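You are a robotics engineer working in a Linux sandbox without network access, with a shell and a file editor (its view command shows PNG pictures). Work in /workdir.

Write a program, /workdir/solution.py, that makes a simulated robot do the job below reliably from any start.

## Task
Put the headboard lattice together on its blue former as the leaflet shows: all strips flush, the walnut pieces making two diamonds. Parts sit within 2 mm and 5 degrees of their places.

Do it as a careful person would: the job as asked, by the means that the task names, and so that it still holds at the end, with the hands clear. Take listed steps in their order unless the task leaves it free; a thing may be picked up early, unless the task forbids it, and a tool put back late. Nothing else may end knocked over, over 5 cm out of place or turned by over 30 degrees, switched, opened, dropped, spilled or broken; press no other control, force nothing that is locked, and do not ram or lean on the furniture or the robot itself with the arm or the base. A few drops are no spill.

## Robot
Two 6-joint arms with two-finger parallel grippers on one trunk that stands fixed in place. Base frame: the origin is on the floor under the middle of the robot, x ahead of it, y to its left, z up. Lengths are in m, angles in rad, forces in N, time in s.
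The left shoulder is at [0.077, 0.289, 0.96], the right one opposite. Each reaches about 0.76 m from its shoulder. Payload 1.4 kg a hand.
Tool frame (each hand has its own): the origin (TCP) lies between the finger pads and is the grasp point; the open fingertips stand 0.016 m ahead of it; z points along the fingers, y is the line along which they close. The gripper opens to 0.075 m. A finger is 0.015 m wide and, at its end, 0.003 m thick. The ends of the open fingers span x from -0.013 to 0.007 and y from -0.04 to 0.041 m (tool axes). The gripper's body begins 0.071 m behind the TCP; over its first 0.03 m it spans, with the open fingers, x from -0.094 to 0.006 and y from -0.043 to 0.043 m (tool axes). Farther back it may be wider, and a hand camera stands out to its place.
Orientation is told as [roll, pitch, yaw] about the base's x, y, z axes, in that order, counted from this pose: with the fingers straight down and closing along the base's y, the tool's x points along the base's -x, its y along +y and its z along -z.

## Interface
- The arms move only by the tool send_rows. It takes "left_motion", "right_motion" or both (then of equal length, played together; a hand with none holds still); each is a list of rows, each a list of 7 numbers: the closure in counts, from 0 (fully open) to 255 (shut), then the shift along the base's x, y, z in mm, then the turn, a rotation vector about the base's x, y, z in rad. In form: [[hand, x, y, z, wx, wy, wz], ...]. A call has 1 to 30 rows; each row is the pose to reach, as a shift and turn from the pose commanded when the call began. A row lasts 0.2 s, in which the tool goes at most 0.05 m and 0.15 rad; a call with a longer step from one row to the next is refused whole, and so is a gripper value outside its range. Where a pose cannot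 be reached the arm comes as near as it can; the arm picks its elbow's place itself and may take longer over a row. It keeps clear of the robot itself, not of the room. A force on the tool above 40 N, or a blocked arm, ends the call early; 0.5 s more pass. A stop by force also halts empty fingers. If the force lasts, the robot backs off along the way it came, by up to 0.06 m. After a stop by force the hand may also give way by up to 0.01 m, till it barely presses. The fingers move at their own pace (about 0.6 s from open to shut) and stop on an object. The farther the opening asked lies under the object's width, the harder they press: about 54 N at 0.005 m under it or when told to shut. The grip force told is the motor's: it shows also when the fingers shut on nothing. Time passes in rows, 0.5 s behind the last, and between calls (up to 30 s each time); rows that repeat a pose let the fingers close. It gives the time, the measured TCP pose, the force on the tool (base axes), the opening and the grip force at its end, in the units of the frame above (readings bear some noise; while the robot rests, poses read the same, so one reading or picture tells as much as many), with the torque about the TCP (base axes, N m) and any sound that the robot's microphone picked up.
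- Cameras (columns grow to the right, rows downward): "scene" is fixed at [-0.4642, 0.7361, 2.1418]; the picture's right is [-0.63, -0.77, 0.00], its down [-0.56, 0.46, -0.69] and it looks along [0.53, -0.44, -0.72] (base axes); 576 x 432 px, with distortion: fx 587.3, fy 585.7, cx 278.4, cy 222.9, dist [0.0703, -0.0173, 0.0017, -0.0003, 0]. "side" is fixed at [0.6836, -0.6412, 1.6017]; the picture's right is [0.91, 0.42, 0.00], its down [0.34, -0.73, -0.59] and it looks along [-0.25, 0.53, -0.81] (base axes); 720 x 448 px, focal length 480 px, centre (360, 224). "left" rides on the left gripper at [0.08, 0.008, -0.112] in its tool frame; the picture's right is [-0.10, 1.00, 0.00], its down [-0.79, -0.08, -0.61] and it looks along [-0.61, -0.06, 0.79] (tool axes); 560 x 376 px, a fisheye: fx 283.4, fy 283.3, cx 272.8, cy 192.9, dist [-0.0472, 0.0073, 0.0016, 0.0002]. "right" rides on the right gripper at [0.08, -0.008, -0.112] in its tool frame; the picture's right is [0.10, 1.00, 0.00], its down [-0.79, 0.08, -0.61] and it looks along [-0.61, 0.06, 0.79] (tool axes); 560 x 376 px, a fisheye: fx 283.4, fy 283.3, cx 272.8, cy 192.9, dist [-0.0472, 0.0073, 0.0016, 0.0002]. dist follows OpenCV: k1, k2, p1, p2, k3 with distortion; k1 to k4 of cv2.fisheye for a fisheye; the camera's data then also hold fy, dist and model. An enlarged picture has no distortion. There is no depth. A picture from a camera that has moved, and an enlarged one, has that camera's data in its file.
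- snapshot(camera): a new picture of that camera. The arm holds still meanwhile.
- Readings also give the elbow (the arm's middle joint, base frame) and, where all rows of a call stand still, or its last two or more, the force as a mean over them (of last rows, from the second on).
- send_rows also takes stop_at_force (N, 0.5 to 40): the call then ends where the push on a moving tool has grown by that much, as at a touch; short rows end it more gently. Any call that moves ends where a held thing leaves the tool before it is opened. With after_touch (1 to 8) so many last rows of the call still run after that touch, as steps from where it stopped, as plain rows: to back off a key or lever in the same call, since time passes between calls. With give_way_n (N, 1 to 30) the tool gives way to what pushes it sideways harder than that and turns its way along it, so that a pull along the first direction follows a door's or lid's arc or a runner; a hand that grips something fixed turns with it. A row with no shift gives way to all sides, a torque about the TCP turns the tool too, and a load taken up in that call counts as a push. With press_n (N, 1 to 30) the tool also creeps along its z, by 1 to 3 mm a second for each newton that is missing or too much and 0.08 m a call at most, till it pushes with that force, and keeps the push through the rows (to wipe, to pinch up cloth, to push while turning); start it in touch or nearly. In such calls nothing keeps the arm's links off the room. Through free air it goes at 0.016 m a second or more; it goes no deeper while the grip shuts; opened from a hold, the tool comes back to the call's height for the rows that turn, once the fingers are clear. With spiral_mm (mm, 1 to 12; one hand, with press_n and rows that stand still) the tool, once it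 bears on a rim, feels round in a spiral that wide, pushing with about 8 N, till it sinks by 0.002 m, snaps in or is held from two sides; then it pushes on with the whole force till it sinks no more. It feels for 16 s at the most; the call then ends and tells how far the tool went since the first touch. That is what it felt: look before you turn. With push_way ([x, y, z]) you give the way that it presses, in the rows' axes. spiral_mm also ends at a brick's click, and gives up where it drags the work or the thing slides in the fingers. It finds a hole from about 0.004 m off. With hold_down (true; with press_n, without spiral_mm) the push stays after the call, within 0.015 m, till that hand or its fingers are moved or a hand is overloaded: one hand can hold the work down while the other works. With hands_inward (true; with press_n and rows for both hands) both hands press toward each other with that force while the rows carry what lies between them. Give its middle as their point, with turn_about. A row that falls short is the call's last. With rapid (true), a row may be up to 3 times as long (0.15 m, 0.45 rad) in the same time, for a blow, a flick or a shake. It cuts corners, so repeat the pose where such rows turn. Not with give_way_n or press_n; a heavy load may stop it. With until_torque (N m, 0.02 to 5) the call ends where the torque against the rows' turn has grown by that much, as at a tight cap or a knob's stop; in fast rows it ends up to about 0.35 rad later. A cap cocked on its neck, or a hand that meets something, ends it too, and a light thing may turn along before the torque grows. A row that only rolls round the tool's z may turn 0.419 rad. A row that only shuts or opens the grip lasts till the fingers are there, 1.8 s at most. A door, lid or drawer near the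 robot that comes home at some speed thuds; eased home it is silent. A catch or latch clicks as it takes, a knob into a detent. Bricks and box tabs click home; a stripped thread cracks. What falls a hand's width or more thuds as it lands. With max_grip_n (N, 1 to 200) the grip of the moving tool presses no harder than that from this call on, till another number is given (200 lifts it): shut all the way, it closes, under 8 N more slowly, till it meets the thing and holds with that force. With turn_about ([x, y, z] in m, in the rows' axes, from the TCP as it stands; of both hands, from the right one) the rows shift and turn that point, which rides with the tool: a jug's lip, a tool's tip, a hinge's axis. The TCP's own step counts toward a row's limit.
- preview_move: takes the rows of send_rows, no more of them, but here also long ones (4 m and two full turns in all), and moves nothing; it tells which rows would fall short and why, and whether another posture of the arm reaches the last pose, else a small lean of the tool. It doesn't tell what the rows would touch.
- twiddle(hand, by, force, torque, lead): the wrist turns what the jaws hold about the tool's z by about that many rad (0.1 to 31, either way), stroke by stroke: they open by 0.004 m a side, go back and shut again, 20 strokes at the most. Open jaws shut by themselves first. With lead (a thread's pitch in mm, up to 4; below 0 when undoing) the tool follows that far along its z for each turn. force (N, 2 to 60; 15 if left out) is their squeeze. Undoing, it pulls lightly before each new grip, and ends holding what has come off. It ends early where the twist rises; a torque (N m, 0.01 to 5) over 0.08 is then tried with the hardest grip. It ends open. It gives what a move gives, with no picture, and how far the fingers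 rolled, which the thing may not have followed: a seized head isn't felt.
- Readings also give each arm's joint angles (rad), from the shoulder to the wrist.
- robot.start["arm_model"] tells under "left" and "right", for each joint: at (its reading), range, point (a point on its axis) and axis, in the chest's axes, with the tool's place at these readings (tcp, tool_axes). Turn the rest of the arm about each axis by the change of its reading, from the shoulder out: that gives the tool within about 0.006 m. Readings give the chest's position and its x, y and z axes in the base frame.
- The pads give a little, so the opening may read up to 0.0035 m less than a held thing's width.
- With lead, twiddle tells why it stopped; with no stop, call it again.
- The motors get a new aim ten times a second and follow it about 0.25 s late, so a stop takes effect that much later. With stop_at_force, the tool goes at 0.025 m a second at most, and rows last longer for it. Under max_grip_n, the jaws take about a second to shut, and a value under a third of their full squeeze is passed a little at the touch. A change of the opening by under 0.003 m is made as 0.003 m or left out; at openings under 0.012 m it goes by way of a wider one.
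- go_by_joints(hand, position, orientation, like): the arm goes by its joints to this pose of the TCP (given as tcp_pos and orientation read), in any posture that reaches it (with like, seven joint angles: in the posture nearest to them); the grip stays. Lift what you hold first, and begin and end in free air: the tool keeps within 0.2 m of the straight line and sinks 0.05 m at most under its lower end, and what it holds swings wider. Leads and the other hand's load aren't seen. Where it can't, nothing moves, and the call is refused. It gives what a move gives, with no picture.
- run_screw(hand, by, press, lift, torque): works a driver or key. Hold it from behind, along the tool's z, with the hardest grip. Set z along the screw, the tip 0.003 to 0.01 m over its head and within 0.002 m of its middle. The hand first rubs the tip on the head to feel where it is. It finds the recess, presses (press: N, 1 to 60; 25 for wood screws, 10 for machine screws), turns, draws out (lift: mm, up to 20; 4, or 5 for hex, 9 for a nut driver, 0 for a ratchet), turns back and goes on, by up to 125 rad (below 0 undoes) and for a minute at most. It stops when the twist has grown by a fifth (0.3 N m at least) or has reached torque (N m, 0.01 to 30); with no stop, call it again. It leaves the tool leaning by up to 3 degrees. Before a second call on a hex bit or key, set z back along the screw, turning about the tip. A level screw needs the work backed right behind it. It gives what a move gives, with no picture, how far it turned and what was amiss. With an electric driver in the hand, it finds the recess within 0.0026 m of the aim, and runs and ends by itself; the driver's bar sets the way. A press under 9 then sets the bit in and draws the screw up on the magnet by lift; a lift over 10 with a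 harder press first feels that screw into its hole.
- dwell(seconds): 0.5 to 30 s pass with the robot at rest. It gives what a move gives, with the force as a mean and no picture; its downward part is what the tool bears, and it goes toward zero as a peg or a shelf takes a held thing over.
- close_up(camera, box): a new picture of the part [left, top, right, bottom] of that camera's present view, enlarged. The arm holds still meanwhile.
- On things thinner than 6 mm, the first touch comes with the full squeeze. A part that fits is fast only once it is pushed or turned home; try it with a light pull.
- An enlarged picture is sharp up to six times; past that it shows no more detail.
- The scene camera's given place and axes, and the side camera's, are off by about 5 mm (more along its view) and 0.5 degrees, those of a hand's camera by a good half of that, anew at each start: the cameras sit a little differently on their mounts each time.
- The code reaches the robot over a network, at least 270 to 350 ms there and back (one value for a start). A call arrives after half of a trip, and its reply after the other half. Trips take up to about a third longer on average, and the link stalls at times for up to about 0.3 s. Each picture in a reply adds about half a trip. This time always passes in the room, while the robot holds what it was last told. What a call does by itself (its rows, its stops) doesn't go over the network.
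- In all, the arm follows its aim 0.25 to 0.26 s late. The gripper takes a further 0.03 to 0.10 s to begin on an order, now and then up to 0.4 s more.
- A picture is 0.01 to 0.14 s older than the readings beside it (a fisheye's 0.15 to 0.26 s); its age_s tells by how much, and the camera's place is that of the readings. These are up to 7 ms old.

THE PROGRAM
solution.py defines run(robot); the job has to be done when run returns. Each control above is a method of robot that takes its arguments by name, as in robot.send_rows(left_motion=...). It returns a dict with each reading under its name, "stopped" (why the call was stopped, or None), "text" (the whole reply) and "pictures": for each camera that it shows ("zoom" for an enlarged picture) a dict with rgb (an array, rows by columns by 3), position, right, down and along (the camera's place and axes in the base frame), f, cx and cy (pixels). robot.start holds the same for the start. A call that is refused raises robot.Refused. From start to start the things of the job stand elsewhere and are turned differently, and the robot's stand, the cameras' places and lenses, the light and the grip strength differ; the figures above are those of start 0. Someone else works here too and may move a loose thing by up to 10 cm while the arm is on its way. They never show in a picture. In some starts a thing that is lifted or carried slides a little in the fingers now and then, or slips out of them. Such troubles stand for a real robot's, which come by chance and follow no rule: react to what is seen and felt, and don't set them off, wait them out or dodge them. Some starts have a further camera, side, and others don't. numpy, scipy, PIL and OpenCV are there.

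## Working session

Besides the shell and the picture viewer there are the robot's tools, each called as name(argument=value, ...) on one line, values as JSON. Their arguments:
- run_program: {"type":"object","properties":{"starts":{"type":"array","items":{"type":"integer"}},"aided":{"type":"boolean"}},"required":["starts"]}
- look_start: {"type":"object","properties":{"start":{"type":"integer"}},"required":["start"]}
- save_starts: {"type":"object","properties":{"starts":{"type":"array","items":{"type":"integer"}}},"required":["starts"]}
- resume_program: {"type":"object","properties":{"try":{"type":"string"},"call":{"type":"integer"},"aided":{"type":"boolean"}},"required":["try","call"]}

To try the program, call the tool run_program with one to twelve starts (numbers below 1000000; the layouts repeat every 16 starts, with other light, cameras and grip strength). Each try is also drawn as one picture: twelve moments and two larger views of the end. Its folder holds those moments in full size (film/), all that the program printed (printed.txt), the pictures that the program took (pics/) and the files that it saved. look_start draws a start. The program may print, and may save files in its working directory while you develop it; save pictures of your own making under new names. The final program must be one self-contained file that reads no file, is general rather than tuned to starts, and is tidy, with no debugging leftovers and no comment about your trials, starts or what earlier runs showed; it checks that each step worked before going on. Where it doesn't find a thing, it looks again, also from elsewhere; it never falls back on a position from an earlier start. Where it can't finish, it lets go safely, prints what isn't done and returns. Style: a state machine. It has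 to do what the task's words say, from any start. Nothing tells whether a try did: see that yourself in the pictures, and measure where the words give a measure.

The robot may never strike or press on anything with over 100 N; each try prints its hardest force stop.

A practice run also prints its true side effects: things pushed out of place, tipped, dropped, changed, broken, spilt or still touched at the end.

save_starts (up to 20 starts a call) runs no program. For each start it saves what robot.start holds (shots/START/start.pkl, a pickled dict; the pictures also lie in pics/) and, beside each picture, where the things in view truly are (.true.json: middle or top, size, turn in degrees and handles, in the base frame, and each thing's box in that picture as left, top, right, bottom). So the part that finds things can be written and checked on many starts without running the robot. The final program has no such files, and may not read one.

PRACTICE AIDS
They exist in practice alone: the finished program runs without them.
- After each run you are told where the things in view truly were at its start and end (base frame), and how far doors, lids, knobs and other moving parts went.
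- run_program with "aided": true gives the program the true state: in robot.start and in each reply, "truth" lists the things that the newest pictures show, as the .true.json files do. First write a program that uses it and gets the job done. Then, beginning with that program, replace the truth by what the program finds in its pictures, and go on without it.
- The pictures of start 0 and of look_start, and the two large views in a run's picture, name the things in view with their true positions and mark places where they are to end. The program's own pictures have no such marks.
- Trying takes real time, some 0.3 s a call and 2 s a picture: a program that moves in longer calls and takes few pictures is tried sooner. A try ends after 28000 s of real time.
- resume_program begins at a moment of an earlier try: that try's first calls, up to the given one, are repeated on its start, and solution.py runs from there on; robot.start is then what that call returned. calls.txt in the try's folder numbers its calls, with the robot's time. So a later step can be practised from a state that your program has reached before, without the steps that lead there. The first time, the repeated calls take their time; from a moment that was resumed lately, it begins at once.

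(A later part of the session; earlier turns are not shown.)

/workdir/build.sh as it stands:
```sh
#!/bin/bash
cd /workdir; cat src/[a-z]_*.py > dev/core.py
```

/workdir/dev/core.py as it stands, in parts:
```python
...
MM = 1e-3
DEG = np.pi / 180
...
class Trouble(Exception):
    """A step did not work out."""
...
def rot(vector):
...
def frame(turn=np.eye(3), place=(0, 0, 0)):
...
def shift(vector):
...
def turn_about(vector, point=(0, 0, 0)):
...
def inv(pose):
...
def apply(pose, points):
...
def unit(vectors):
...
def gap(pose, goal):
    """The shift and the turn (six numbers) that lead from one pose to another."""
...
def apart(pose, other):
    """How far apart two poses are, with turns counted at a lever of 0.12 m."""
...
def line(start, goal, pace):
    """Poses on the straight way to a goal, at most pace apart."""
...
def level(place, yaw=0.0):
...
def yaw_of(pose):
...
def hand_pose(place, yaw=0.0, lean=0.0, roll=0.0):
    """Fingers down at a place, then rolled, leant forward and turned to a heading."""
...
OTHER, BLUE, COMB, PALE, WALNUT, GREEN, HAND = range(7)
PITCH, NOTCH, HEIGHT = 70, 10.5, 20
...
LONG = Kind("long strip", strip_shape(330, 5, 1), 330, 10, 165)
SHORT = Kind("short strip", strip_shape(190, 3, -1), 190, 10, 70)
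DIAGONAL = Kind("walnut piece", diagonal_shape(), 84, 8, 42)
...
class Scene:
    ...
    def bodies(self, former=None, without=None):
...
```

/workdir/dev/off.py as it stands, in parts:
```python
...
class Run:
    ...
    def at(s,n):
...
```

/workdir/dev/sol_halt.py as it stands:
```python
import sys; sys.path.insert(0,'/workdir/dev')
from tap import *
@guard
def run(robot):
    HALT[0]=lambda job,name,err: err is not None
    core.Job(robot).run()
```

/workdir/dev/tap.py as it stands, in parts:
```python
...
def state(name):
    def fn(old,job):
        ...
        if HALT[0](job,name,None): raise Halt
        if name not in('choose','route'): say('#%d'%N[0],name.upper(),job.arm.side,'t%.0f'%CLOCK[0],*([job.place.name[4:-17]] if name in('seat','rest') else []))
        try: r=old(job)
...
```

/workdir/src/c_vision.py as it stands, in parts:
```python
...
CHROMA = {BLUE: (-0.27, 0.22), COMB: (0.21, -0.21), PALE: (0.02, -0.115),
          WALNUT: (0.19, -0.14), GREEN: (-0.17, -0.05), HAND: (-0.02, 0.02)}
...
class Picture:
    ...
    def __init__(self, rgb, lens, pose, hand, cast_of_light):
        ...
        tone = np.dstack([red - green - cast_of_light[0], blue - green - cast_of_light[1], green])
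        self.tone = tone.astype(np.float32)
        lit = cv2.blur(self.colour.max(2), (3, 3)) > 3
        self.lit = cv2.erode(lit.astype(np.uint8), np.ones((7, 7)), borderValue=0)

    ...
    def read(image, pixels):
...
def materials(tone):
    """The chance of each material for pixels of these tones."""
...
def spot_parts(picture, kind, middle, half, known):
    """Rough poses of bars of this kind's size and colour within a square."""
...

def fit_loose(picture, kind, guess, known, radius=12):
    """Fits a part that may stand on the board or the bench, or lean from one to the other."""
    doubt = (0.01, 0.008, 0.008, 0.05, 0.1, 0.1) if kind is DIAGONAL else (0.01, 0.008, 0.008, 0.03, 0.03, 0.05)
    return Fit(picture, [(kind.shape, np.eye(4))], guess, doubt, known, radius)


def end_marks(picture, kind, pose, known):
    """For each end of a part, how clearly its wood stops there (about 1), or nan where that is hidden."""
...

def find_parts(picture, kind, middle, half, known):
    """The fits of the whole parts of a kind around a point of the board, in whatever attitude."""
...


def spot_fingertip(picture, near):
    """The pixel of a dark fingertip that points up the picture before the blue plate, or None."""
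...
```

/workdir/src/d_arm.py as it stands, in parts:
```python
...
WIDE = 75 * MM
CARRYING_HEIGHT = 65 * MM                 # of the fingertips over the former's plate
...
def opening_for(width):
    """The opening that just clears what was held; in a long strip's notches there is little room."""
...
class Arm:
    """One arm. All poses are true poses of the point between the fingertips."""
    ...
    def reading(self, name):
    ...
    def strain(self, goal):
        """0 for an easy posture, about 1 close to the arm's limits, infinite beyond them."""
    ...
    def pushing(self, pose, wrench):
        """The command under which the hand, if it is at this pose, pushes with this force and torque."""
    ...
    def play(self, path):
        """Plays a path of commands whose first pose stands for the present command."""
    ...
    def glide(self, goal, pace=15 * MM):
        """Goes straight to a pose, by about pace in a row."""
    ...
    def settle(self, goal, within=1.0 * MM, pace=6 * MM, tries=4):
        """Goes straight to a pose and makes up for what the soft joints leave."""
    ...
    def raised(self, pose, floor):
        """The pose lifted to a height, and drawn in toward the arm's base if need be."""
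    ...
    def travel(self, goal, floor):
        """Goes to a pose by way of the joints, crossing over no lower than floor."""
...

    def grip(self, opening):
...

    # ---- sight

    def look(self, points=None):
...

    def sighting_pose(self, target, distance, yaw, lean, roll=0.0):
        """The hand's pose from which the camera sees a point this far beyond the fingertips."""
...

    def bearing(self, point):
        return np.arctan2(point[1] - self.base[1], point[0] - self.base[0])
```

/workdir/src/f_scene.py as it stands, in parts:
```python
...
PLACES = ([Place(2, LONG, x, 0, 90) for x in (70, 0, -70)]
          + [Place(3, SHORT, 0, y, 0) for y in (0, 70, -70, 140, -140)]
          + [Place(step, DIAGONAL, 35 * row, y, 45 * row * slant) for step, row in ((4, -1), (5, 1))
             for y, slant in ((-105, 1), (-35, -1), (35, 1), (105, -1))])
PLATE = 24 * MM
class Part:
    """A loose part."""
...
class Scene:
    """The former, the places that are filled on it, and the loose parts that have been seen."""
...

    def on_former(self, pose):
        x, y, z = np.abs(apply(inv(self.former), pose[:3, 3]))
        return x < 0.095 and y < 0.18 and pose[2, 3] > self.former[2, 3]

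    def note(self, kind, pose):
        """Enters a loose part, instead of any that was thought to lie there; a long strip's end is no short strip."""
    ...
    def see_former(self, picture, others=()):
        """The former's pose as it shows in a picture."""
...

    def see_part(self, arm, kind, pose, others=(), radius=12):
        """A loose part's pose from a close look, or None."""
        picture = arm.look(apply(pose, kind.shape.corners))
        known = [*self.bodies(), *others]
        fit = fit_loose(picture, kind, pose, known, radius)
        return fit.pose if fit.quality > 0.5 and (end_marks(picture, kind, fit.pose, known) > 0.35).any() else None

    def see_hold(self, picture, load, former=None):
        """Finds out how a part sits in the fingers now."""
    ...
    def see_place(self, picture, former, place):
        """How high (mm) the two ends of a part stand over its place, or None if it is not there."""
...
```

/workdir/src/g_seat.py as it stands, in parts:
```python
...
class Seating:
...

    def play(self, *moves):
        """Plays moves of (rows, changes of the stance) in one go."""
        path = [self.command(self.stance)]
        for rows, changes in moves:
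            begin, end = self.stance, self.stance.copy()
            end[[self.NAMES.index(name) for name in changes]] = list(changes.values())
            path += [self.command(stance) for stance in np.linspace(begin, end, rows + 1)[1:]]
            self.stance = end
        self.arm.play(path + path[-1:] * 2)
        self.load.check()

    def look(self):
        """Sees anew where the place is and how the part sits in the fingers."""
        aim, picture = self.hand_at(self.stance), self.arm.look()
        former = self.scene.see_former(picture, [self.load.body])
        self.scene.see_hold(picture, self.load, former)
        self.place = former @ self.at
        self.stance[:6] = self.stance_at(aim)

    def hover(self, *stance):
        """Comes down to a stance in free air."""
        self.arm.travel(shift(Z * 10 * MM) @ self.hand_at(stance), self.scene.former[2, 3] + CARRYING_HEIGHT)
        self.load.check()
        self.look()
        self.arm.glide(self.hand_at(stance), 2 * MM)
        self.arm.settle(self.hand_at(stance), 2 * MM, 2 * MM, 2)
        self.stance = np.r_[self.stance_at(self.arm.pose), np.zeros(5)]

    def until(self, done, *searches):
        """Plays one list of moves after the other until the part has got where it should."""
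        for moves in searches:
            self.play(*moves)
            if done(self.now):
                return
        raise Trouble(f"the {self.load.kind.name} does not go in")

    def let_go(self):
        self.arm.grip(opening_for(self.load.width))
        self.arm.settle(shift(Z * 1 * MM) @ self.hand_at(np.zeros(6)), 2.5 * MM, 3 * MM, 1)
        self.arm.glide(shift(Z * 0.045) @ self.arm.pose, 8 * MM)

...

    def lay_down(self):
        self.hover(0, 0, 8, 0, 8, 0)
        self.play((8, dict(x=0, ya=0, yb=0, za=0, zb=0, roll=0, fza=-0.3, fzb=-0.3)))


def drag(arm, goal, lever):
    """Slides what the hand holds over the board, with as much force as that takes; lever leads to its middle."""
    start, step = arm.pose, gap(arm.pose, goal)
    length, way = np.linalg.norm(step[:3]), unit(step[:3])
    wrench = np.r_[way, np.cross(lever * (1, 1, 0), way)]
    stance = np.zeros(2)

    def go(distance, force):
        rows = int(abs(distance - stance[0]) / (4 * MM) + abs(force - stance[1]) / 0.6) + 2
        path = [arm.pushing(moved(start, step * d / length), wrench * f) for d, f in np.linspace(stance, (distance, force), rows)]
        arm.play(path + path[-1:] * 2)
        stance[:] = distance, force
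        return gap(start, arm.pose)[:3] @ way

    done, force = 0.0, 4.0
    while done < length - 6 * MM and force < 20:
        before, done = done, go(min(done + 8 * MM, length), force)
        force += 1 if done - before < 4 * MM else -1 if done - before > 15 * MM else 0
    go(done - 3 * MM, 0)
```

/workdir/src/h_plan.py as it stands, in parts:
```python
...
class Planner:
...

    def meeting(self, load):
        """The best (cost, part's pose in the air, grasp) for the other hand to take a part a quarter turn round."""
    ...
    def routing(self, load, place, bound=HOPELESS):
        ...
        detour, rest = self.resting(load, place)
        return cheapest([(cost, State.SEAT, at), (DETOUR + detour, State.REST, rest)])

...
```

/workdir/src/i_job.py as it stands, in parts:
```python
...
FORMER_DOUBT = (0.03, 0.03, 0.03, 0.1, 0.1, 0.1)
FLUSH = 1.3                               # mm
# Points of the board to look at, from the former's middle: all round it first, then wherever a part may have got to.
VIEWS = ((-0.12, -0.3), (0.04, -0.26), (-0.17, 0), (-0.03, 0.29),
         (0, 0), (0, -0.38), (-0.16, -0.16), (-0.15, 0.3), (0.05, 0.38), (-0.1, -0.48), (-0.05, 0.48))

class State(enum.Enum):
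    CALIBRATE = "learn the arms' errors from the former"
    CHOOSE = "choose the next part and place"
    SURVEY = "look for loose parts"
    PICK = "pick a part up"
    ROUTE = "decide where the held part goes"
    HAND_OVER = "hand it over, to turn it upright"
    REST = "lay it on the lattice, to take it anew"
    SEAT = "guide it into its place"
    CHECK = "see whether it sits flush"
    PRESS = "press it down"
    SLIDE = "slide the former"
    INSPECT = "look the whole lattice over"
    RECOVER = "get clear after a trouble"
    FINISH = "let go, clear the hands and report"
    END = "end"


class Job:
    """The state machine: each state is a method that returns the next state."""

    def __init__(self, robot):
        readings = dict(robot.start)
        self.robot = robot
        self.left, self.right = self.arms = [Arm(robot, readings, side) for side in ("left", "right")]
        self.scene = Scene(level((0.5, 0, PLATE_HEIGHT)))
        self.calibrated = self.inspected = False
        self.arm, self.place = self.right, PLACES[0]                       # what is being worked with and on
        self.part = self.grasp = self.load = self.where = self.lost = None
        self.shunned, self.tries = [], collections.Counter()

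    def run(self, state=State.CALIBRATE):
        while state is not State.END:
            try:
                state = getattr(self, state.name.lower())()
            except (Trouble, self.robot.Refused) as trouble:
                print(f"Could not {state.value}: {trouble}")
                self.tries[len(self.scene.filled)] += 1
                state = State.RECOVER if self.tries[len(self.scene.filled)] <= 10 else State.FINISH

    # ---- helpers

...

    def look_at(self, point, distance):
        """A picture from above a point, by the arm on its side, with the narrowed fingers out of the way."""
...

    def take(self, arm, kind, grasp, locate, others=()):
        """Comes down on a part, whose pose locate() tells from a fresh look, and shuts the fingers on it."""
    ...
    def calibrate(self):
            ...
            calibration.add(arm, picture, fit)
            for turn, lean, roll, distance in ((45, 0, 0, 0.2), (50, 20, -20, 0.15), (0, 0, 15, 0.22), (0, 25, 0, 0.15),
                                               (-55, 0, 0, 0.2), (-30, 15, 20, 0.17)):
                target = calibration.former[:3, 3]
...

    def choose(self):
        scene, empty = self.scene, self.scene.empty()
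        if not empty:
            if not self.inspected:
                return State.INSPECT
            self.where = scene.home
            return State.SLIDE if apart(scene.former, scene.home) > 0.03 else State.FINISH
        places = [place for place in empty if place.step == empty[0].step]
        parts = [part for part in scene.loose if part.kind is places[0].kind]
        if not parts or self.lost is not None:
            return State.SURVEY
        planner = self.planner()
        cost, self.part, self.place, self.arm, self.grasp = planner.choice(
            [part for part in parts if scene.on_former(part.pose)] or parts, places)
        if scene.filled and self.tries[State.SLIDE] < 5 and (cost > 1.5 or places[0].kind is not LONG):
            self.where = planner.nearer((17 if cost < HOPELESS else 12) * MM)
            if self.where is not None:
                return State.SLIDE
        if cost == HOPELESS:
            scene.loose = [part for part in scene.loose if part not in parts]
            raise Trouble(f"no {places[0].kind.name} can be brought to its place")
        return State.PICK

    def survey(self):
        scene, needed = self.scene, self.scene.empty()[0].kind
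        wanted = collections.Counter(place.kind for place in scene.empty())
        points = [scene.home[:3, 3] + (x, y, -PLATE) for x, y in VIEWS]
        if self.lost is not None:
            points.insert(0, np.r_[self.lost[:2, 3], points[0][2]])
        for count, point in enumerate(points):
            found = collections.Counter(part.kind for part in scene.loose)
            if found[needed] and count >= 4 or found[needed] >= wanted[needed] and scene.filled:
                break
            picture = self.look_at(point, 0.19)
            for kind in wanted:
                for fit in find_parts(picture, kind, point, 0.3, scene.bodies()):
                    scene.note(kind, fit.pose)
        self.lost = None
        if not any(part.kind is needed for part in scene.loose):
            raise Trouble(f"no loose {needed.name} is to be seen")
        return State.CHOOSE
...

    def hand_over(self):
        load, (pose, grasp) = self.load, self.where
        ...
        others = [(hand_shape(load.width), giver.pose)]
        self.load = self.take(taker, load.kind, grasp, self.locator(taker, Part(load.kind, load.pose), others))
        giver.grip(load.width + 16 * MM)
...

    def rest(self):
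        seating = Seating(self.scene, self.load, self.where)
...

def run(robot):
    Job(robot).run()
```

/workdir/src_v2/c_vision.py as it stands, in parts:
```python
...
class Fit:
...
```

View /workdir/v/a.png

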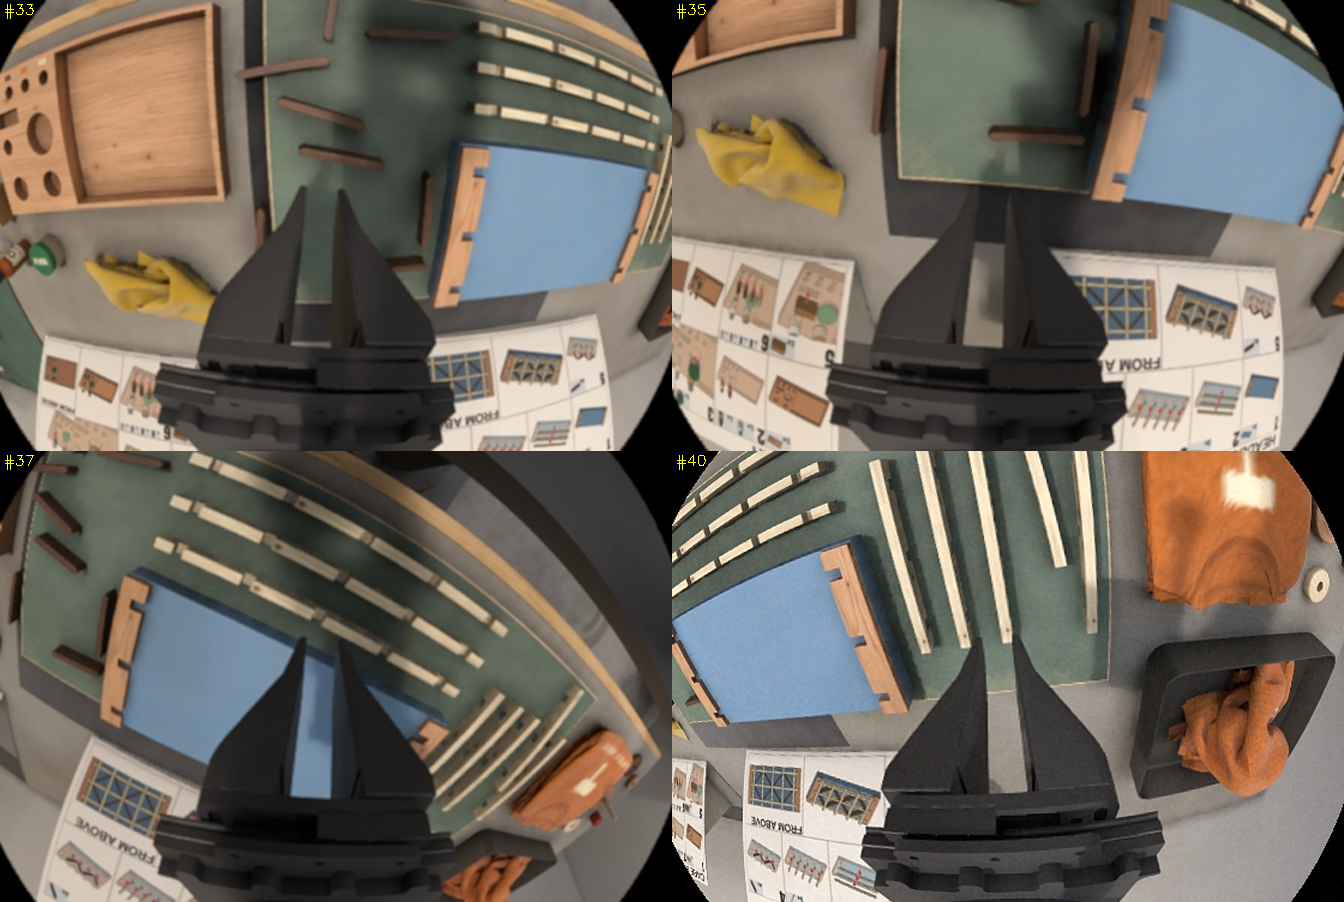

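```bash
cd /workdir && cp -r src src_v3 && python - <<'EOF'
import re
p='src/c_vision.py'; s=open(p).read()
s=s.replace("""        self.tone = tone.astype(np.float32)
""","""        glare = np.clip((self.colour[..., :2].min(2, keepdims=True) - 230) / 15, 0, 1)
        tone[..., :2] += glare * (CHROMA[PALE] - tone[..., :2])
        self.tone = tone.astype(np.float32)
""")
open(p,'w').write(s)
EOF
./build.sh; cat > t17.py <<'EOF'
import sys; sys.path.insert(0,'/workdir/dev')
from off import *
import core
R=Run('023:10'); job,arm,pic=R.at(116)
sc=job.scene; pose=job.part.pose
fit=fit_loose(pic,SHORT,pose,sc.bodies()); print(fit.quality,end_marks(pic,SHORT,fit.pose,sc.bodies()), arm.cast_of_light*100)
m=materials(pic.tone).argmax(-1); pal=np.array([(128,128,128),(255,100,0),(0,140,255),(200,255,255),(0,40,120),(0,160,0),(0,0,0)],np.uint8)
im=cv2.cvtColor(pic.rgb,cv2.COLOR_RGB2BGR)
for uv,g in zip(fit.pixels,fit.good): cv2.circle(im,(int(uv[0]),int(uv[1])),1,(0,255,0) if g>.5 else (0,0,255),-1)
cv2.imwrite('/workdir/v/a.png',np.hstack([im,pal[m]]))
EOF
python t17.py
```

```text
0.9437645782933015 [1. 1.] [ 7.3 -5.5]
```

View /workdir/v/a.png

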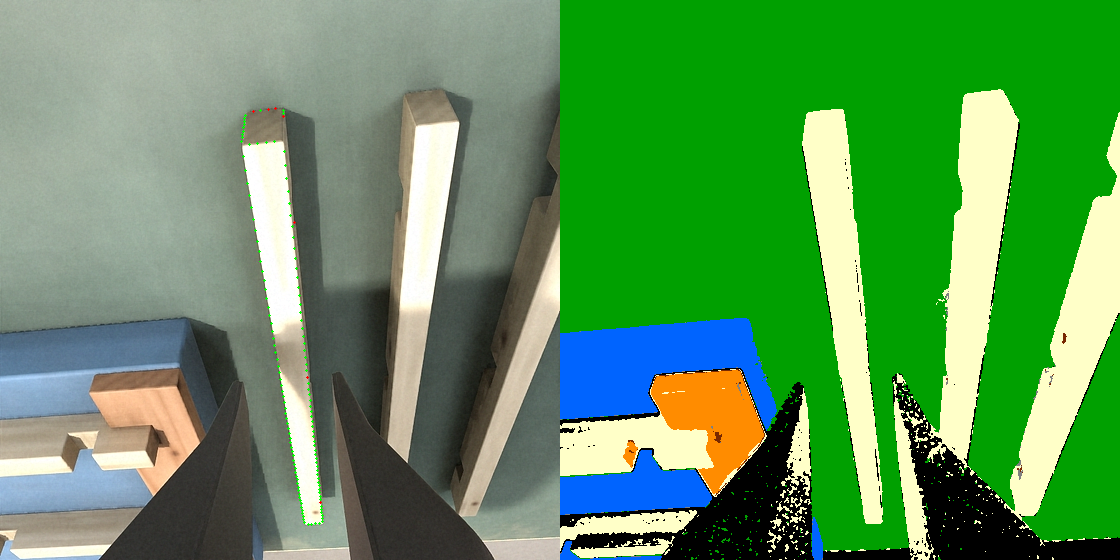

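```bash
cd /workdir && python - <<'EOF'
p='src/g_seat.py'; s=open(p).read()
a=s.index("    def play(self, *moves):"); b=s.index("def drag(")
s=s[:a]+'''    def play(self, *moves):
        """Plays moves of (rows, changes of the stance) in one go."""
        path = [self.command(self.stance)]
        for rows, changes in moves:
            begin, end = self.stance, self.stance.copy()
            end[[self.NAMES.index(name) for name in changes]] = list(changes.values())
            path += [self.command(stance) for stance in np.linspace(begin, end, rows + 1)[1:]]
            self.stance = end
        self.arm.play(path + path[-1:] * 2)

    def look(self):
        """Sees anew where the place is and how the part sits in the fingers."""
        self.load.check()
        picture = self.arm.look()
        former = self.scene.see_former(picture, [self.load.body])
        self.scene.see_hold(picture, self.load, former)
        self.place = former @ self.at

    def hover(self, *stance):
        """Comes down to a stance in free air, ending on the way down so that the joints' friction is always the same."""
        above = shift(Z * 12 * MM)
        self.arm.travel(above @ self.hand_at(stance), self.scene.former[2, 3] + CARRYING_HEIGHT)
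        self.look()
        self.arm.settle(above @ self.hand_at(stance), 4 * MM, 2 * MM, 2)
        self.arm.glide(self.hand_at(stance), 2 * MM)
        self.stance = np.r_[self.stance_at(self.arm.pose), np.zeros(5)]

    def until(self, done, *searches):
        """Plays one list of moves after the other until the part has got where it should, or else backs out."""
        for moves in searches:
            self.play(*moves)
            if self.load.held and done(self.now):
                return
            if not self.load.held:
                break
        self.play((8, dict(zip(self.NAMES, np.r_[self.stance_at(self.arm.pose), np.zeros(5)]))), (12, dict(za=40, zb=40)))
        raise Trouble(f"the {self.load.kind.name} does not go in")

    def push_home(self):
        """Presses the part down, rocking it while it sticks, and lets go."""
        easy = dict(x=0, ya=0, yb=0, za=0, zb=0, roll=0, fx=0, fya=0, fyb=0, fza=-0.5, fzb=-0.5)
        rocking = [(5, dict(fx=side, fya=side / 2, fyb=side / 2, roll=side, fza=-2.5, fzb=-2.5)) for side in (-1.5, 1.5)]
        self.until(lambda now: max(now.za, now.zb) < 4.5, [(8, dict(easy, fza=-1.5, fzb=-1.5)), (4, easy)],
                   [*rocking, (5, easy)], [*rocking, *rocking, (5, easy)])
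        self.arm.let_go(self.load.width, shift(Z * 1 * MM) @ self.hand_at(np.zeros(6)))

    def long_strip(self):
        """One end is swept into its slot and pushed to the slot's root, then the other is swept in."""
        self.hover(-5, -5, 16, -5, 28, -6)
        ease = 6, dict(ya=0, za=3, roll=-4, fya=0)
        self.until(lambda now: now.za < 5.5,
                   [(6, dict(x=-5, ya=-5, za=8, yb=-5, zb=20, roll=-6, fza=-1)), (14, dict(ya=2, za=5, fya=1.2)), ease],
                   [(14, dict(ya=4, roll=-6, fya=2.5)), ease],
                   [(20, dict(ya=-4, roll=3, fya=-2.5)), ease])
        ease = 6, dict(yb=0, zb=3, roll=-1, fyb=0, fx=1.5)
        self.until(lambda now: now.zb < 5.5,
                   [(10, dict(x=0.5, za=2, zb=16, fza=-0.5, fx=2.5)), (8, dict(zb=9, fzb=-1.0)),
                    (16, dict(yb=2, zb=6, fyb=1.8)), ease],
                   [(16, dict(yb=4, roll=-4, fyb=3, fx=3.5)), ease],
                   [(22, dict(yb=-4, roll=3, fyb=-3, fx=3.5)), ease])

    def short_strip(self):
        """It is swept sideways into the long strips' notches, then slid along until its own notches drop."""
        self.hover(-5, -4, 26, -4, 26, -5)
        ease = 6, dict(ya=0, yb=0, za=11, zb=10, roll=0, fya=0, fyb=0)
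        self.until(lambda now: max(now.za, now.zb) < 15,
                   [(6, dict(x=-5, ya=-4, yb=-4, za=19, zb=19, roll=-5, fza=-0.7, fzb=-0.7)),
                    (16, dict(ya=2, yb=2, za=15, zb=15, fya=1, fyb=1)), (4, dict(roll=-1, za=12, zb=12)), ease],
                   [(8, dict(ya=3, yb=0, roll=-3, fya=2, fyb=0)), (10, dict(ya=0, yb=3, fya=0, fyb=2)), ease],
                   [(18, dict(ya=-3, yb=-3, roll=3, fya=-1.5, fyb=-1.5)), ease])
        ease = 5, dict(x=0, za=3, zb=3, fx=0)
        wiggle = [(8, dict(x=-1, za=7, zb=7, fx=-2.5)), (12, dict(x=1, fx=3.5)), ease]
        self.until(lambda now: max(now.za, now.zb) < 7, [(16, dict(x=1, za=7, zb=5, fx=2.5)), ease], wiggle, wiggle)

    def diagonal(self):
        """One point is dipped into the cell and pushed into its corner, then the other is swung over its own."""
        self.hover(-5, 0, 25, -2, 31, 0)
        ease = 7, dict(x=0, yb=0, za=9, zb=10, roll=0, fx=0.3, fza=-0.5, fzb=-1.5)

        def swing(side, push):
            return [(12, dict(x=1, yb=-2 * side, za=13, zb=19, roll=-3 * side, fx=push, fza=0, fzb=-0.5)),
                    (4, dict(za=12, zb=16, fx=0.6 * push, fzb=-1.5)), (16, dict(yb=push * side)), ease]

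        self.until(lambda now: now.zb < 15,
                   [(8, dict(x=-5, ya=0, yb=-2, za=13, zb=19, roll=-3, fzb=-0.5)), *swing(1, 2)],
                   [(6, dict(zb=7, fzb=-2))], swing(-1, 3), swing(1, 4))


'''+s[b:]
s=s.replace('''    done, force = 0.0, 4.0
    while done < length - 6 * MM and force < 20:
        before, done = done, go(min(done + 8 * MM, length), force)
        force += 1 if done - before < 4 * MM else -1 if done - before > 15 * MM else 0
    go(done - 3 * MM, 0)''','''    done, force = 0.0, 4.0
    while done < length - 6 * MM and force < 11.5:
        before, done = done, go(min(done + 8 * MM, length), force)
        force += 1 if done - before < 4 * MM else -1 if done - before > 15 * MM else 0
    go(done - 3 * MM, 0)
''')
open(p,'w').write(s)

p='src/d_arm.py'; s=open(p).read()
s=s.replace('''    # ---- sight
''','''    def let_go(self, width, rest):
        """Opens a little, takes off what push is left by going to a pose, and rises."""
        self.grip(opening_for(width))
        self.settle(rest, 2.5 * MM, 3 * MM, 1)
        self.glide(shift(Z * 0.045) @ self.pose, 8 * MM)

    # ---- sight
''')
a=s.index("    def sighting_pose("); b=s.index("    def bearing(")
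s=s[:a]+'''    def sighting_pose(self, target, distance, yaw, lean, roll=0.0, ray=None):
        """The hand's pose from which the camera sees a point this far off, along a ray of its own or past the fingertips."""
        way = unit(-self.told_mount[:3, 3] if ray is None else self.told_mount[:3, :3] @ ray)
        return hand_pose(target, yaw, lean, roll) @ shift(-self.told_mount[:3, 3] - way * distance)

'''+s[b:]
open(p,'w').write(s)

p='src/c_vision.py'; s=open(p).read()
a=s.index("def find_parts("); b=s.index("def spot_fingertip(")
s=s[:a]+'''def find_parts(picture, kind, middle, half, known, rises=(0.0,)):
    """The fits of the whole parts of a kind, in whatever attitude, that lie around a point or on these levels above it."""
    fits, eye, share = [], picture.pose[:3, 3], 0.5 if kind is DIAGONAL else 1
    for spot in spot_parts(picture, kind, middle + Z * (np.mean(rises) + share * HEIGHT * MM), half, known):
        tries = []
        for rise, roll in itertools.product(rises, (0, 90) if kind is DIAGONAL else (0, 90, -90, 180)):
            floor, height = middle[2] + rise, HEIGHT * MM if roll % 180 == 0 else kind.width
            place = eye + (spot[:3, 3] - eye) * (floor + share * height - eye[2]) / (spot[2, 3] - eye[2])
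            guess = level((*place[:2], floor + height / 2), yaw_of(spot)) @ frame(rot(X * roll * DEG))
            tries.append(fit_loose(picture, kind, guess, known))
        best = max(tries, key=lambda fit: fit.quality)
        fresh = all(np.linalg.norm(gap(fit.pose, best.pose)[:3]) > 0.01 for fit in fits)
        if fresh and best.quality > 0.42 and (end_marks(picture, kind, best.pose, known) > 0.45).all():
            fits.append(best)
    return fits


'''+s[b:]
open(p,'w').write(s)

p='src/f_scene.py'; s=open(p).read()
s=s.replace('''    def see_part(self, arm, kind, pose, others=(), radius=12):
''','''    def see_loose(self, picture, point, kinds, on_top):
        """Enters the parts that show around a point of the board and, if asked, those that lie on the former."""
        for kind in kinds:
            fits = [fit for fit in find_parts(picture, kind, point, 0.3, self.bodies()) if not self.on_former(fit.pose)]
            if on_top:
                fits += [fit for fit in find_parts(picture, kind, self.former[:3, 3], 0.25, self.bodies(), (0, HEIGHT * MM))
                         if self.on_former(fit.pose)]
            for fit in fits:
                self.note(kind, fit.pose)

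    def see_part(self, arm, kind, pose, others=()):
''').replace("fit = fit_loose(picture, kind, pose, known, radius)\n        return fit.pose if fit.quality > 0.5","fit = fit_loose(picture, kind, pose, known)\n        return fit.pose if fit.quality > 0.42")
s=s.replace('''        x, y, z = np.abs(apply(inv(self.former), pose[:3, 3]))
        return x < 0.095 and y < 0.18 and pose[2, 3] > self.former[2, 3]
''','''        x, y, _ = np.abs(apply(inv(self.former), pose[:3, 3]))
        return x < 0.095 and y < 0.18
''')
s=s.replace('''    def on_former(self, pose):''','''    def missing(self):
        """The kinds of the parts that are still needed but have not been seen."""
        return (collections.Counter(place.kind for place in self.empty())
                - collections.Counter(part.kind for part in self.loose))

    def on_former(self, pose):''')
open(p,'w').write(s)

p='src/c_vision.py'; s=open(p).read()
s=s.replace("def fit_loose(picture, kind, guess, known, radius=12):","def fit_loose(picture, kind, guess, known):").replace("guess, doubt, known, radius)\n\n\ndef end_marks","guess, doubt, known)\n\n\ndef end_marks")
open(p,'w').write(s)

p='src/i_job.py'; s=open(p).read()
a=s.index("# Points of the board"); b=s.index("class State(")
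s=s[:a]+'''# Points of the board to look at (from the former's middle), and the way to look across them, in degrees:
# all round the former first, then wherever a part may have got to.
VIEWS = ((-0.12, -0.31, 90), (0.06, -0.3, 90), (-0.17, 0, 0), (-0.05, 0.29, 90),
         (-0.05, 0.38, 90), (-0.05, 0.22, 90), (-0.2, -0.15, 0), (-0.05, -0.22, 90), (0, -0.4, 90), (0, 0, 0), (-0.2, 0.15, 0),
         (-0.15, -0.33, 0), (0.05, -0.33, 0), (0.1, 0.3, 45), (-0.15, 0.33, 135), (0, -0.5, 90), (0, 0.48, 90), (0.15, 0, 0))
CLEAR_RAY = np.array([0, -0.38, 1])       # through the middle of what a camera sees beyond the fingertips


'''+s[b:]
a=s.index("class State("); b=s.index("    # ---- helpers")
s=s[:a]+'''class State(enum.Enum):
    CALIBRATE = "learn the arms' errors from the former"
    CHOOSE = "choose the next part and place"
    SURVEY = "find the loose parts"
    PICK = "pick a part up"
    ROUTE = "find a way on for the held part"
    HAND_OVER = "hand the part over, to turn it upright"
    LAY_DOWN = "lay the part down, to take it anew"
    SEAT = "guide the part into its place"
    CHECK = "see whether the part sits flush"
    INSPECT = "look the lattice over"
    PRESS = "press a part down"
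    SLIDE = "slide the former"
    RECOVER = "get clear after a trouble"
    FINISH = "let go and clear the hands"
    END = "end"


class Job:
    """The state machine: each state is a method that returns the next state."""

    def __init__(self, robot):
        readings = dict(robot.start)
        self.robot = robot
        self.left, self.right = self.arms = [Arm(robot, readings, side) for side in ("left", "right")]
        self.scene = Scene(level((0.5, 0, PLATE_HEIGHT)))
        self.calibrated = self.reviewed = False
        self.arm, self.place = self.right, PLACES[0]           # what is being worked with and on
        self.part = self.grasp = self.load = self.where = None
        self.lost = None                                       # where a part was last, that has to be found again
        self.unchecked = []                                    # filled places that have yet to be seen flush
        self.shunned = []                                      # poses of the hand from which a part was not got
        self.tries = collections.Counter()

    def run(self, state=State.CALIBRATE):
        while state is not State.END:
            try:
                state = getattr(self, state.name.lower())()
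            except (Trouble, self.robot.Refused) as trouble:
                print(f"Could not {state.value}: {trouble}")
                progress = len(self.scene.filled)
                self.tries[progress] += 1
                state = (State.END if state is State.FINISH else
                         State.RECOVER if self.tries[progress] <= PATIENCE else State.FINISH)
        for place in self.scene.empty() + self.unchecked:
            print(f"Not done: {place.name}")

'''+s[b:]
s=s.replace("FLUSH = 1.3                               # mm\n","FLUSH = 1.3                               # mm\nPATIENCE = 12                             # troubles in a row before giving up\n")
a=s.index("    def look_at("); b=s.index("    def take(")
s=s[:a]+'''    def look_at(self, point, across, distance):
        """A picture from above a point, looking along a heading or against it, with the narrowed fingers out of the way."""
        options = []
        for arm, back, turn, lean, nearer in itertools.product(self.arms, (0, 180), (0, -25, 25, -50, 50), (5, -10, 20, 35), (0, 0.06, 0.12)):
            target = point + unit(arm.base - point) * (1, 1, 0) * nearer
            pose = arm.sighting_pose(target, distance, (across + back + turn) * DEG, lean * DEG, ray=CLEAR_RAY)
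            options.append((abs(turn) / 100 + abs(lean - 5) / 100 + 8 * nearer + 0.15 * (arm is not self.arm)
                            + max(0, -0.05 - arm.sign * pose[1, 3]) * 5 + max(0.3, arm.strain(pose)), arm, pose))
        options.sort(key=lambda option: option[0])
        arm, pose = next((option[1:] for option in options if posture_cost(*option[1:]) < HOPELESS), (None, None))
        if arm is None:
            raise Trouble("no hand gets there to look")
        self.use(arm).opening = 13 * MM
        arm.travel(pose, self.clear_height)
        return arm.look()

    def vet(self, picture):
        """Ticks off the parts that a picture shows flush; tells how high the ends of the first one stand."""
        former = self.scene.see_former(picture)
        heights = [self.scene.see_place(picture, former, place) for place in self.unchecked]
        self.unchecked = [place for place, ends in zip(self.unchecked, heights) if ends is None or ends.max() > FLUSH]
        return heights[0]

'''+s[b:]
s=s.replace("def take(self, arm, kind, grasp, locate, others=()):","def take(self, arm, kind, grasp, locate):")
s=s.replace("""((45, 0, 0, 0.2), (50, 20, -20, 0.15), (0, 0, 15, 0.22), (0, 25, 0, 0.15),
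                                               (-55, 0, 0, 0.2), (-30, 15, 20, 0.17))""","""((45, 0, 0, 0.35), (50, 20, -20, 0.3), (0, 0, 15, 0.37), (0, 25, 0, 0.3),
                                               (-55, 0, 0, 0.35), (-30, 15, 20, 0.32))""")
a=s.index("    def choose(self):"); b=s.index("    def hand_over(self):")
s=s[:a]+'''    def choose(self):
        scene, empty = self.scene, self.scene.empty()
        if self.unchecked:
            return State.INSPECT
        if not empty:
            if apart(scene.former, scene.home) > 0.03 and self.tries[State.SLIDE] < 8:
                self.where = scene.home
                return State.SLIDE
            if self.reviewed:
                return State.FINISH
            self.unchecked, self.reviewed = list(scene.filled), True
            return State.INSPECT
        places = [place for place in empty if place.step == empty[0].step]
        parts = [part for part in scene.loose if part.kind is places[0].kind]
        if not parts or self.lost is not None:
            return State.SURVEY
        planner = self.planner()
        cost, self.part, self.place, arm, self.grasp = planner.choice(
            [part for part in parts if scene.on_former(part.pose)] or parts, places)
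        if scene.filled and self.tries[State.SLIDE] < 5 and (cost > 1.5 or places[0].kind is not LONG):
            self.where = planner.nearer((17 if cost < HOPELESS else 12) * MM)
            if self.where is not None:
                return State.SLIDE
        if cost == HOPELESS:
            scene.loose = [part for part in scene.loose if part not in parts]
            raise Trouble(f"no {places[0].kind.name} can be brought to its place")
        self.use(arm)
        return State.PICK

    def survey(self):
        scene, needed, lost = self.scene, self.scene.empty()[0].kind, self.lost
        turn = 37 * self.tries[State.SURVEY]
        aside = rot(Z * turn * DEG) @ X * 0.03 * bool(turn)
        views = [(scene.home[:3, 3] + (x, y, -PLATE) + aside, across) for x, y, across in VIEWS]
        if lost is not None:
            point = np.r_[lost[:2, 3], views[0][0][2]]
            views.sort(key=lambda view: np.linalg.norm(view[0] - point))
            views.insert(0, (point, yaw_of(lost) / DEG + 90))
        for point, across in views:
            picture = self.look_at(point, across, 0.36)
            scene.see_loose(picture, point, {*scene.missing(), needed}, on_top=self.tries[State.PICK] > 0)
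            if not scene.missing():
                break
        self.lost = None
        self.tries[State.SURVEY] += 1
        if not any(part.kind is needed for part in scene.loose):
            raise Trouble(f"no {needed.name} is to be seen")
        return State.CHOOSE

    def pick(self):
        arm, part, grasp = self.arm, self.part, self.grasp
        self.tries[State.PICK] += 1
        self.scene.loose.remove(part)
        self.lost, arm.opening = part.pose, grasp.opening
        self.shunned.append(part.pose @ grasp.approach)
        arm.travel(grasp.before(part.pose, 0.035), self.clear_height)
        self.load = self.take(arm, part.kind, grasp, self.locator(arm, part))
        arm.glide(shift(Z * 0.04) @ arm.pose, 8 * MM)
        self.load.check()
        self.shunned.pop()
        self.lost = None
        return State.ROUTE

    def route(self):
        load = self.load
        if load.kind is DIAGONAL and face_toward(-load.hold[:, 2]) == 2:
            load.hold = turn_about(X * np.pi) @ load.hold
        self.tries[load] += 1
        if self.tries[load] <= 3:
            self.scene.see_hold(load.arm.look(), load)
            cost, state, self.where = self.planner().routing(load, self.place)
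            if cost < HOPELESS:
                return state
        self.where = self.planner().setting_aside(load, self.part.pose)
        self.tries[len(self.scene.filled)] += 1
        return State.LAY_DOWN

'''+s[b:]
a=s.index("    def rest(self):"); b=s.index("def run(robot):")
s=s[:a]+'''    def lay_down(self):
        scene, load, arm = self.scene, self.load, self.load.arm
        arm.travel(shift(Z * 0.02) @ scene.former @ self.where @ load.hold, self.clear_height)
        load.check()
        pose = scene.former @ self.where
        if scene.on_former(pose):
            pose = scene.see_former(arm.look(), [load.body]) @ self.where
        arm.settle(shift(Z * 10 * MM) @ pose @ load.hold, 2 * MM, 3 * MM, 2)
        arm.glide(shift(-Z * 3 * MM) @ pose @ load.hold, 2 * MM)
        scene.note(load.kind, load.pose)
        self.load = None
        arm.let_go(load.width, arm.pose)
        return State.CHOOSE

    def seat(self):
        scene, load, at = self.scene, self.load, self.scene.former @ self.where
        inward = inv(at)[:3, :3] @ (load.arm.base - at[:3, 3])
        signs = np.where((load.hold[0, 3] if load.kind is LONG else inward[0], inward[1]) > np.zeros(2), 1, -1)
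        signs *= ((1, 1), (1, -1), (-1, 1), (-1, -1))[self.tries[self.place] % 4]
        self.tries[self.place] += 1
        seating = Seating(scene, load, self.where, signs)
        self.unchecked = list(scene.filled)
        {LONG: seating.long_strip, SHORT: seating.short_strip, DIAGONAL: seating.diagonal}[load.kind]()
        seating.push_home()
        scene.filled.append(self.place)
        self.load, self.unchecked, self.reviewed = None, [self.place] + self.unchecked * (self.tries[self.place] > 1), False
        return State.CHECK

    def check(self):
        self.arm.grip(WIDE)
        self.vet(self.arm.look())
        return State.CHOOSE

    def inspect(self):
        scene, place = self.scene, self.unchecked[0]
        at = scene.former @ place.pose
        for turn in (90, 45):
            heights = self.vet(self.look_at(at[:3, 3], yaw_of(at) / DEG + turn, 0.18 + place.kind.length / 3))
            if place not in self.unchecked:
                return State.CHOOSE
        self.tries[State.PRESS, place] += 1
        if heights is not None and self.tries[State.PRESS, place] % 3:
            self.where = apply(place.pose, (0.35 * place.kind.length * np.sign(heights[0] - heights[1]), 0, HEIGHT / 2 * MM))
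            return State.PRESS
        self.unchecked.remove(place)
        if place.kind is not scene.filled[-1].kind:
            return State.CHOOSE
        scene.filled.remove(place)
        self.lost = at
        raise Trouble(f"{place.name} is not in its place")

    def press(self):
        scene = self.scene
        point = apply(scene.former, self.where)
        cost, arm, pose = cheapest((posture_cost(arm, pose) + abs(lean) / 100, arm, pose) for arm in self.arms for lean in range(-10, 35, 5)
                                   for pose in [hand_pose(point, arm.bearing(point), lean * DEG)])
        if cost == HOPELESS:
            raise Trouble("it is out of reach")
        self.use(arm).opening = 0
        arm.travel(shift(Z * 0.04) @ pose, self.clear_height)
        pose[:3, 3] = apply(scene.see_former(arm.look()), self.where)
        arm.settle(shift(Z * 0.022) @ pose, 1.5 * MM)
        push(arm, pose, 8)
        arm.glide(shift(Z * 0.025) @ arm.pose)
        return State.CHECK

    def slide(self):
        scene, goal = self.scene, self.where
        self.tries[State.SLIDE] += 1
        cost, *choice = self.planner().handle(goal)
        if cost == HOPELESS:
            raise Trouble("there is nothing to hold it by")
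        place, arm, grasp = choice
        self.use(arm).opening = opening_for(grasp.width)
        arm.travel(grasp.before(scene.former @ place.pose, 0.035), self.clear_height)
        self.unchecked = [place]
        load = self.take(arm, place.kind, grasp, lambda: scene.see_former(arm.look()) @ place.pose)
        start = arm.pose
        drag(arm, goal @ inv(scene.former) @ start, scene.former[:3, 3] - start[:3, 3])
        scene.former = level((*(arm.pose @ inv(start) @ scene.former)[:2, 3], scene.former[2, 3]), yaw_of(scene.former))
        arm.let_go(load.width, arm.pose)
        return State.CHECK

    def recover(self):
        if self.load and not self.load.held:
            self.lost, self.load = self.load.pose, None
        for arm in self.arms:
            if not (self.load and self.load.arm is arm):
                if arm.opening == 0:
                    arm.grip(opening_for(arm.reading("gripper_width")))
                if arm.pose[2, 3] < self.clear_height - 0.02 or self.load and apart(arm.pose, self.load.arm.pose) < 0.25:
                    arm.glide(arm.pose @ shift(-Z * 0.04), 6 * MM)
        if self.load:
            arm = self.use(self.load.arm)
            arm.glide(arm.raised(arm.pose, self.clear_height - 0.02), 6 * MM)
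        return State.ROUTE if self.load else State.CHOOSE if self.calibrated else State.CALIBRATE

    def finish(self):
        if self.load and self.load.held:
            self.where = self.planner().setting_aside(self.load, self.part.pose)
            self.lay_down()
        for arm in self.arms:
            self.park(arm)
        return State.END


'''+s[b:]
s=s.replace("self.locator(taker, Part(load.kind, load.pose), others))","self.locator(taker, Part(load.kind, load.pose), others))")
open(p,'w').write(s)

p='src/g_seat.py'; s=open(p).read()
s=s.replace("def drag(",'''def push(arm, goal, force):
    """Comes straight down to a pose, presses there, and comes back."""
    path = [arm.pose, *line(arm.pose, goal, 3 * MM), *(arm.pushing(goal, np.r_[-Z * f, 0, 0, 0]) for f in np.linspace(0, force, 8))]
    arm.play(path + path[-1:] * 3 + path[::-1])


def drag(''')
open(p,'w').write(s)

p='src/h_plan.py'; s=open(p).read()
s=s.replace("State.REST","State.LAY_DOWN")
s=s.replace('''    def meeting(self, load):''','''    def setting_aside(self, load, origin):
        """A pose on the former, or beside it where the part came from, at which a held part can be laid down."""
        face = face_toward(-load.hold[:, 2])
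        half = HEIGHT * MM / 2 if face % 2 == 0 else load.kind.width / 2
        origin = inv(self.scene.former) @ origin
        spots = [level((*origin[:2, 3], -PLATE + half), yaw_of(origin))] * (not self.scene.on_former(self.scene.former @ origin))
        spots += [shift(Z * (half - HEIGHT * MM / 2)) @ at for at in RESTS[load.kind]]
        return cheapest(self.setting(load, spot @ turn_about(-X * face * np.pi / 2)) for spot in spots)[1]

    def meeting(self, load):''')
open(p,'w').write(s)

p='dev/tap.py'; s=open(p).read()
s=s.replace("if name in('seat','rest')","if name in('seat','lay_down')")
open(p,'w').write(s)
EOF
./build.sh; cp dev/sol_halt.py solution.py; python -c "
import sys; sys.path.insert(0,'dev'); import tap"
```

```text
(no output)
```

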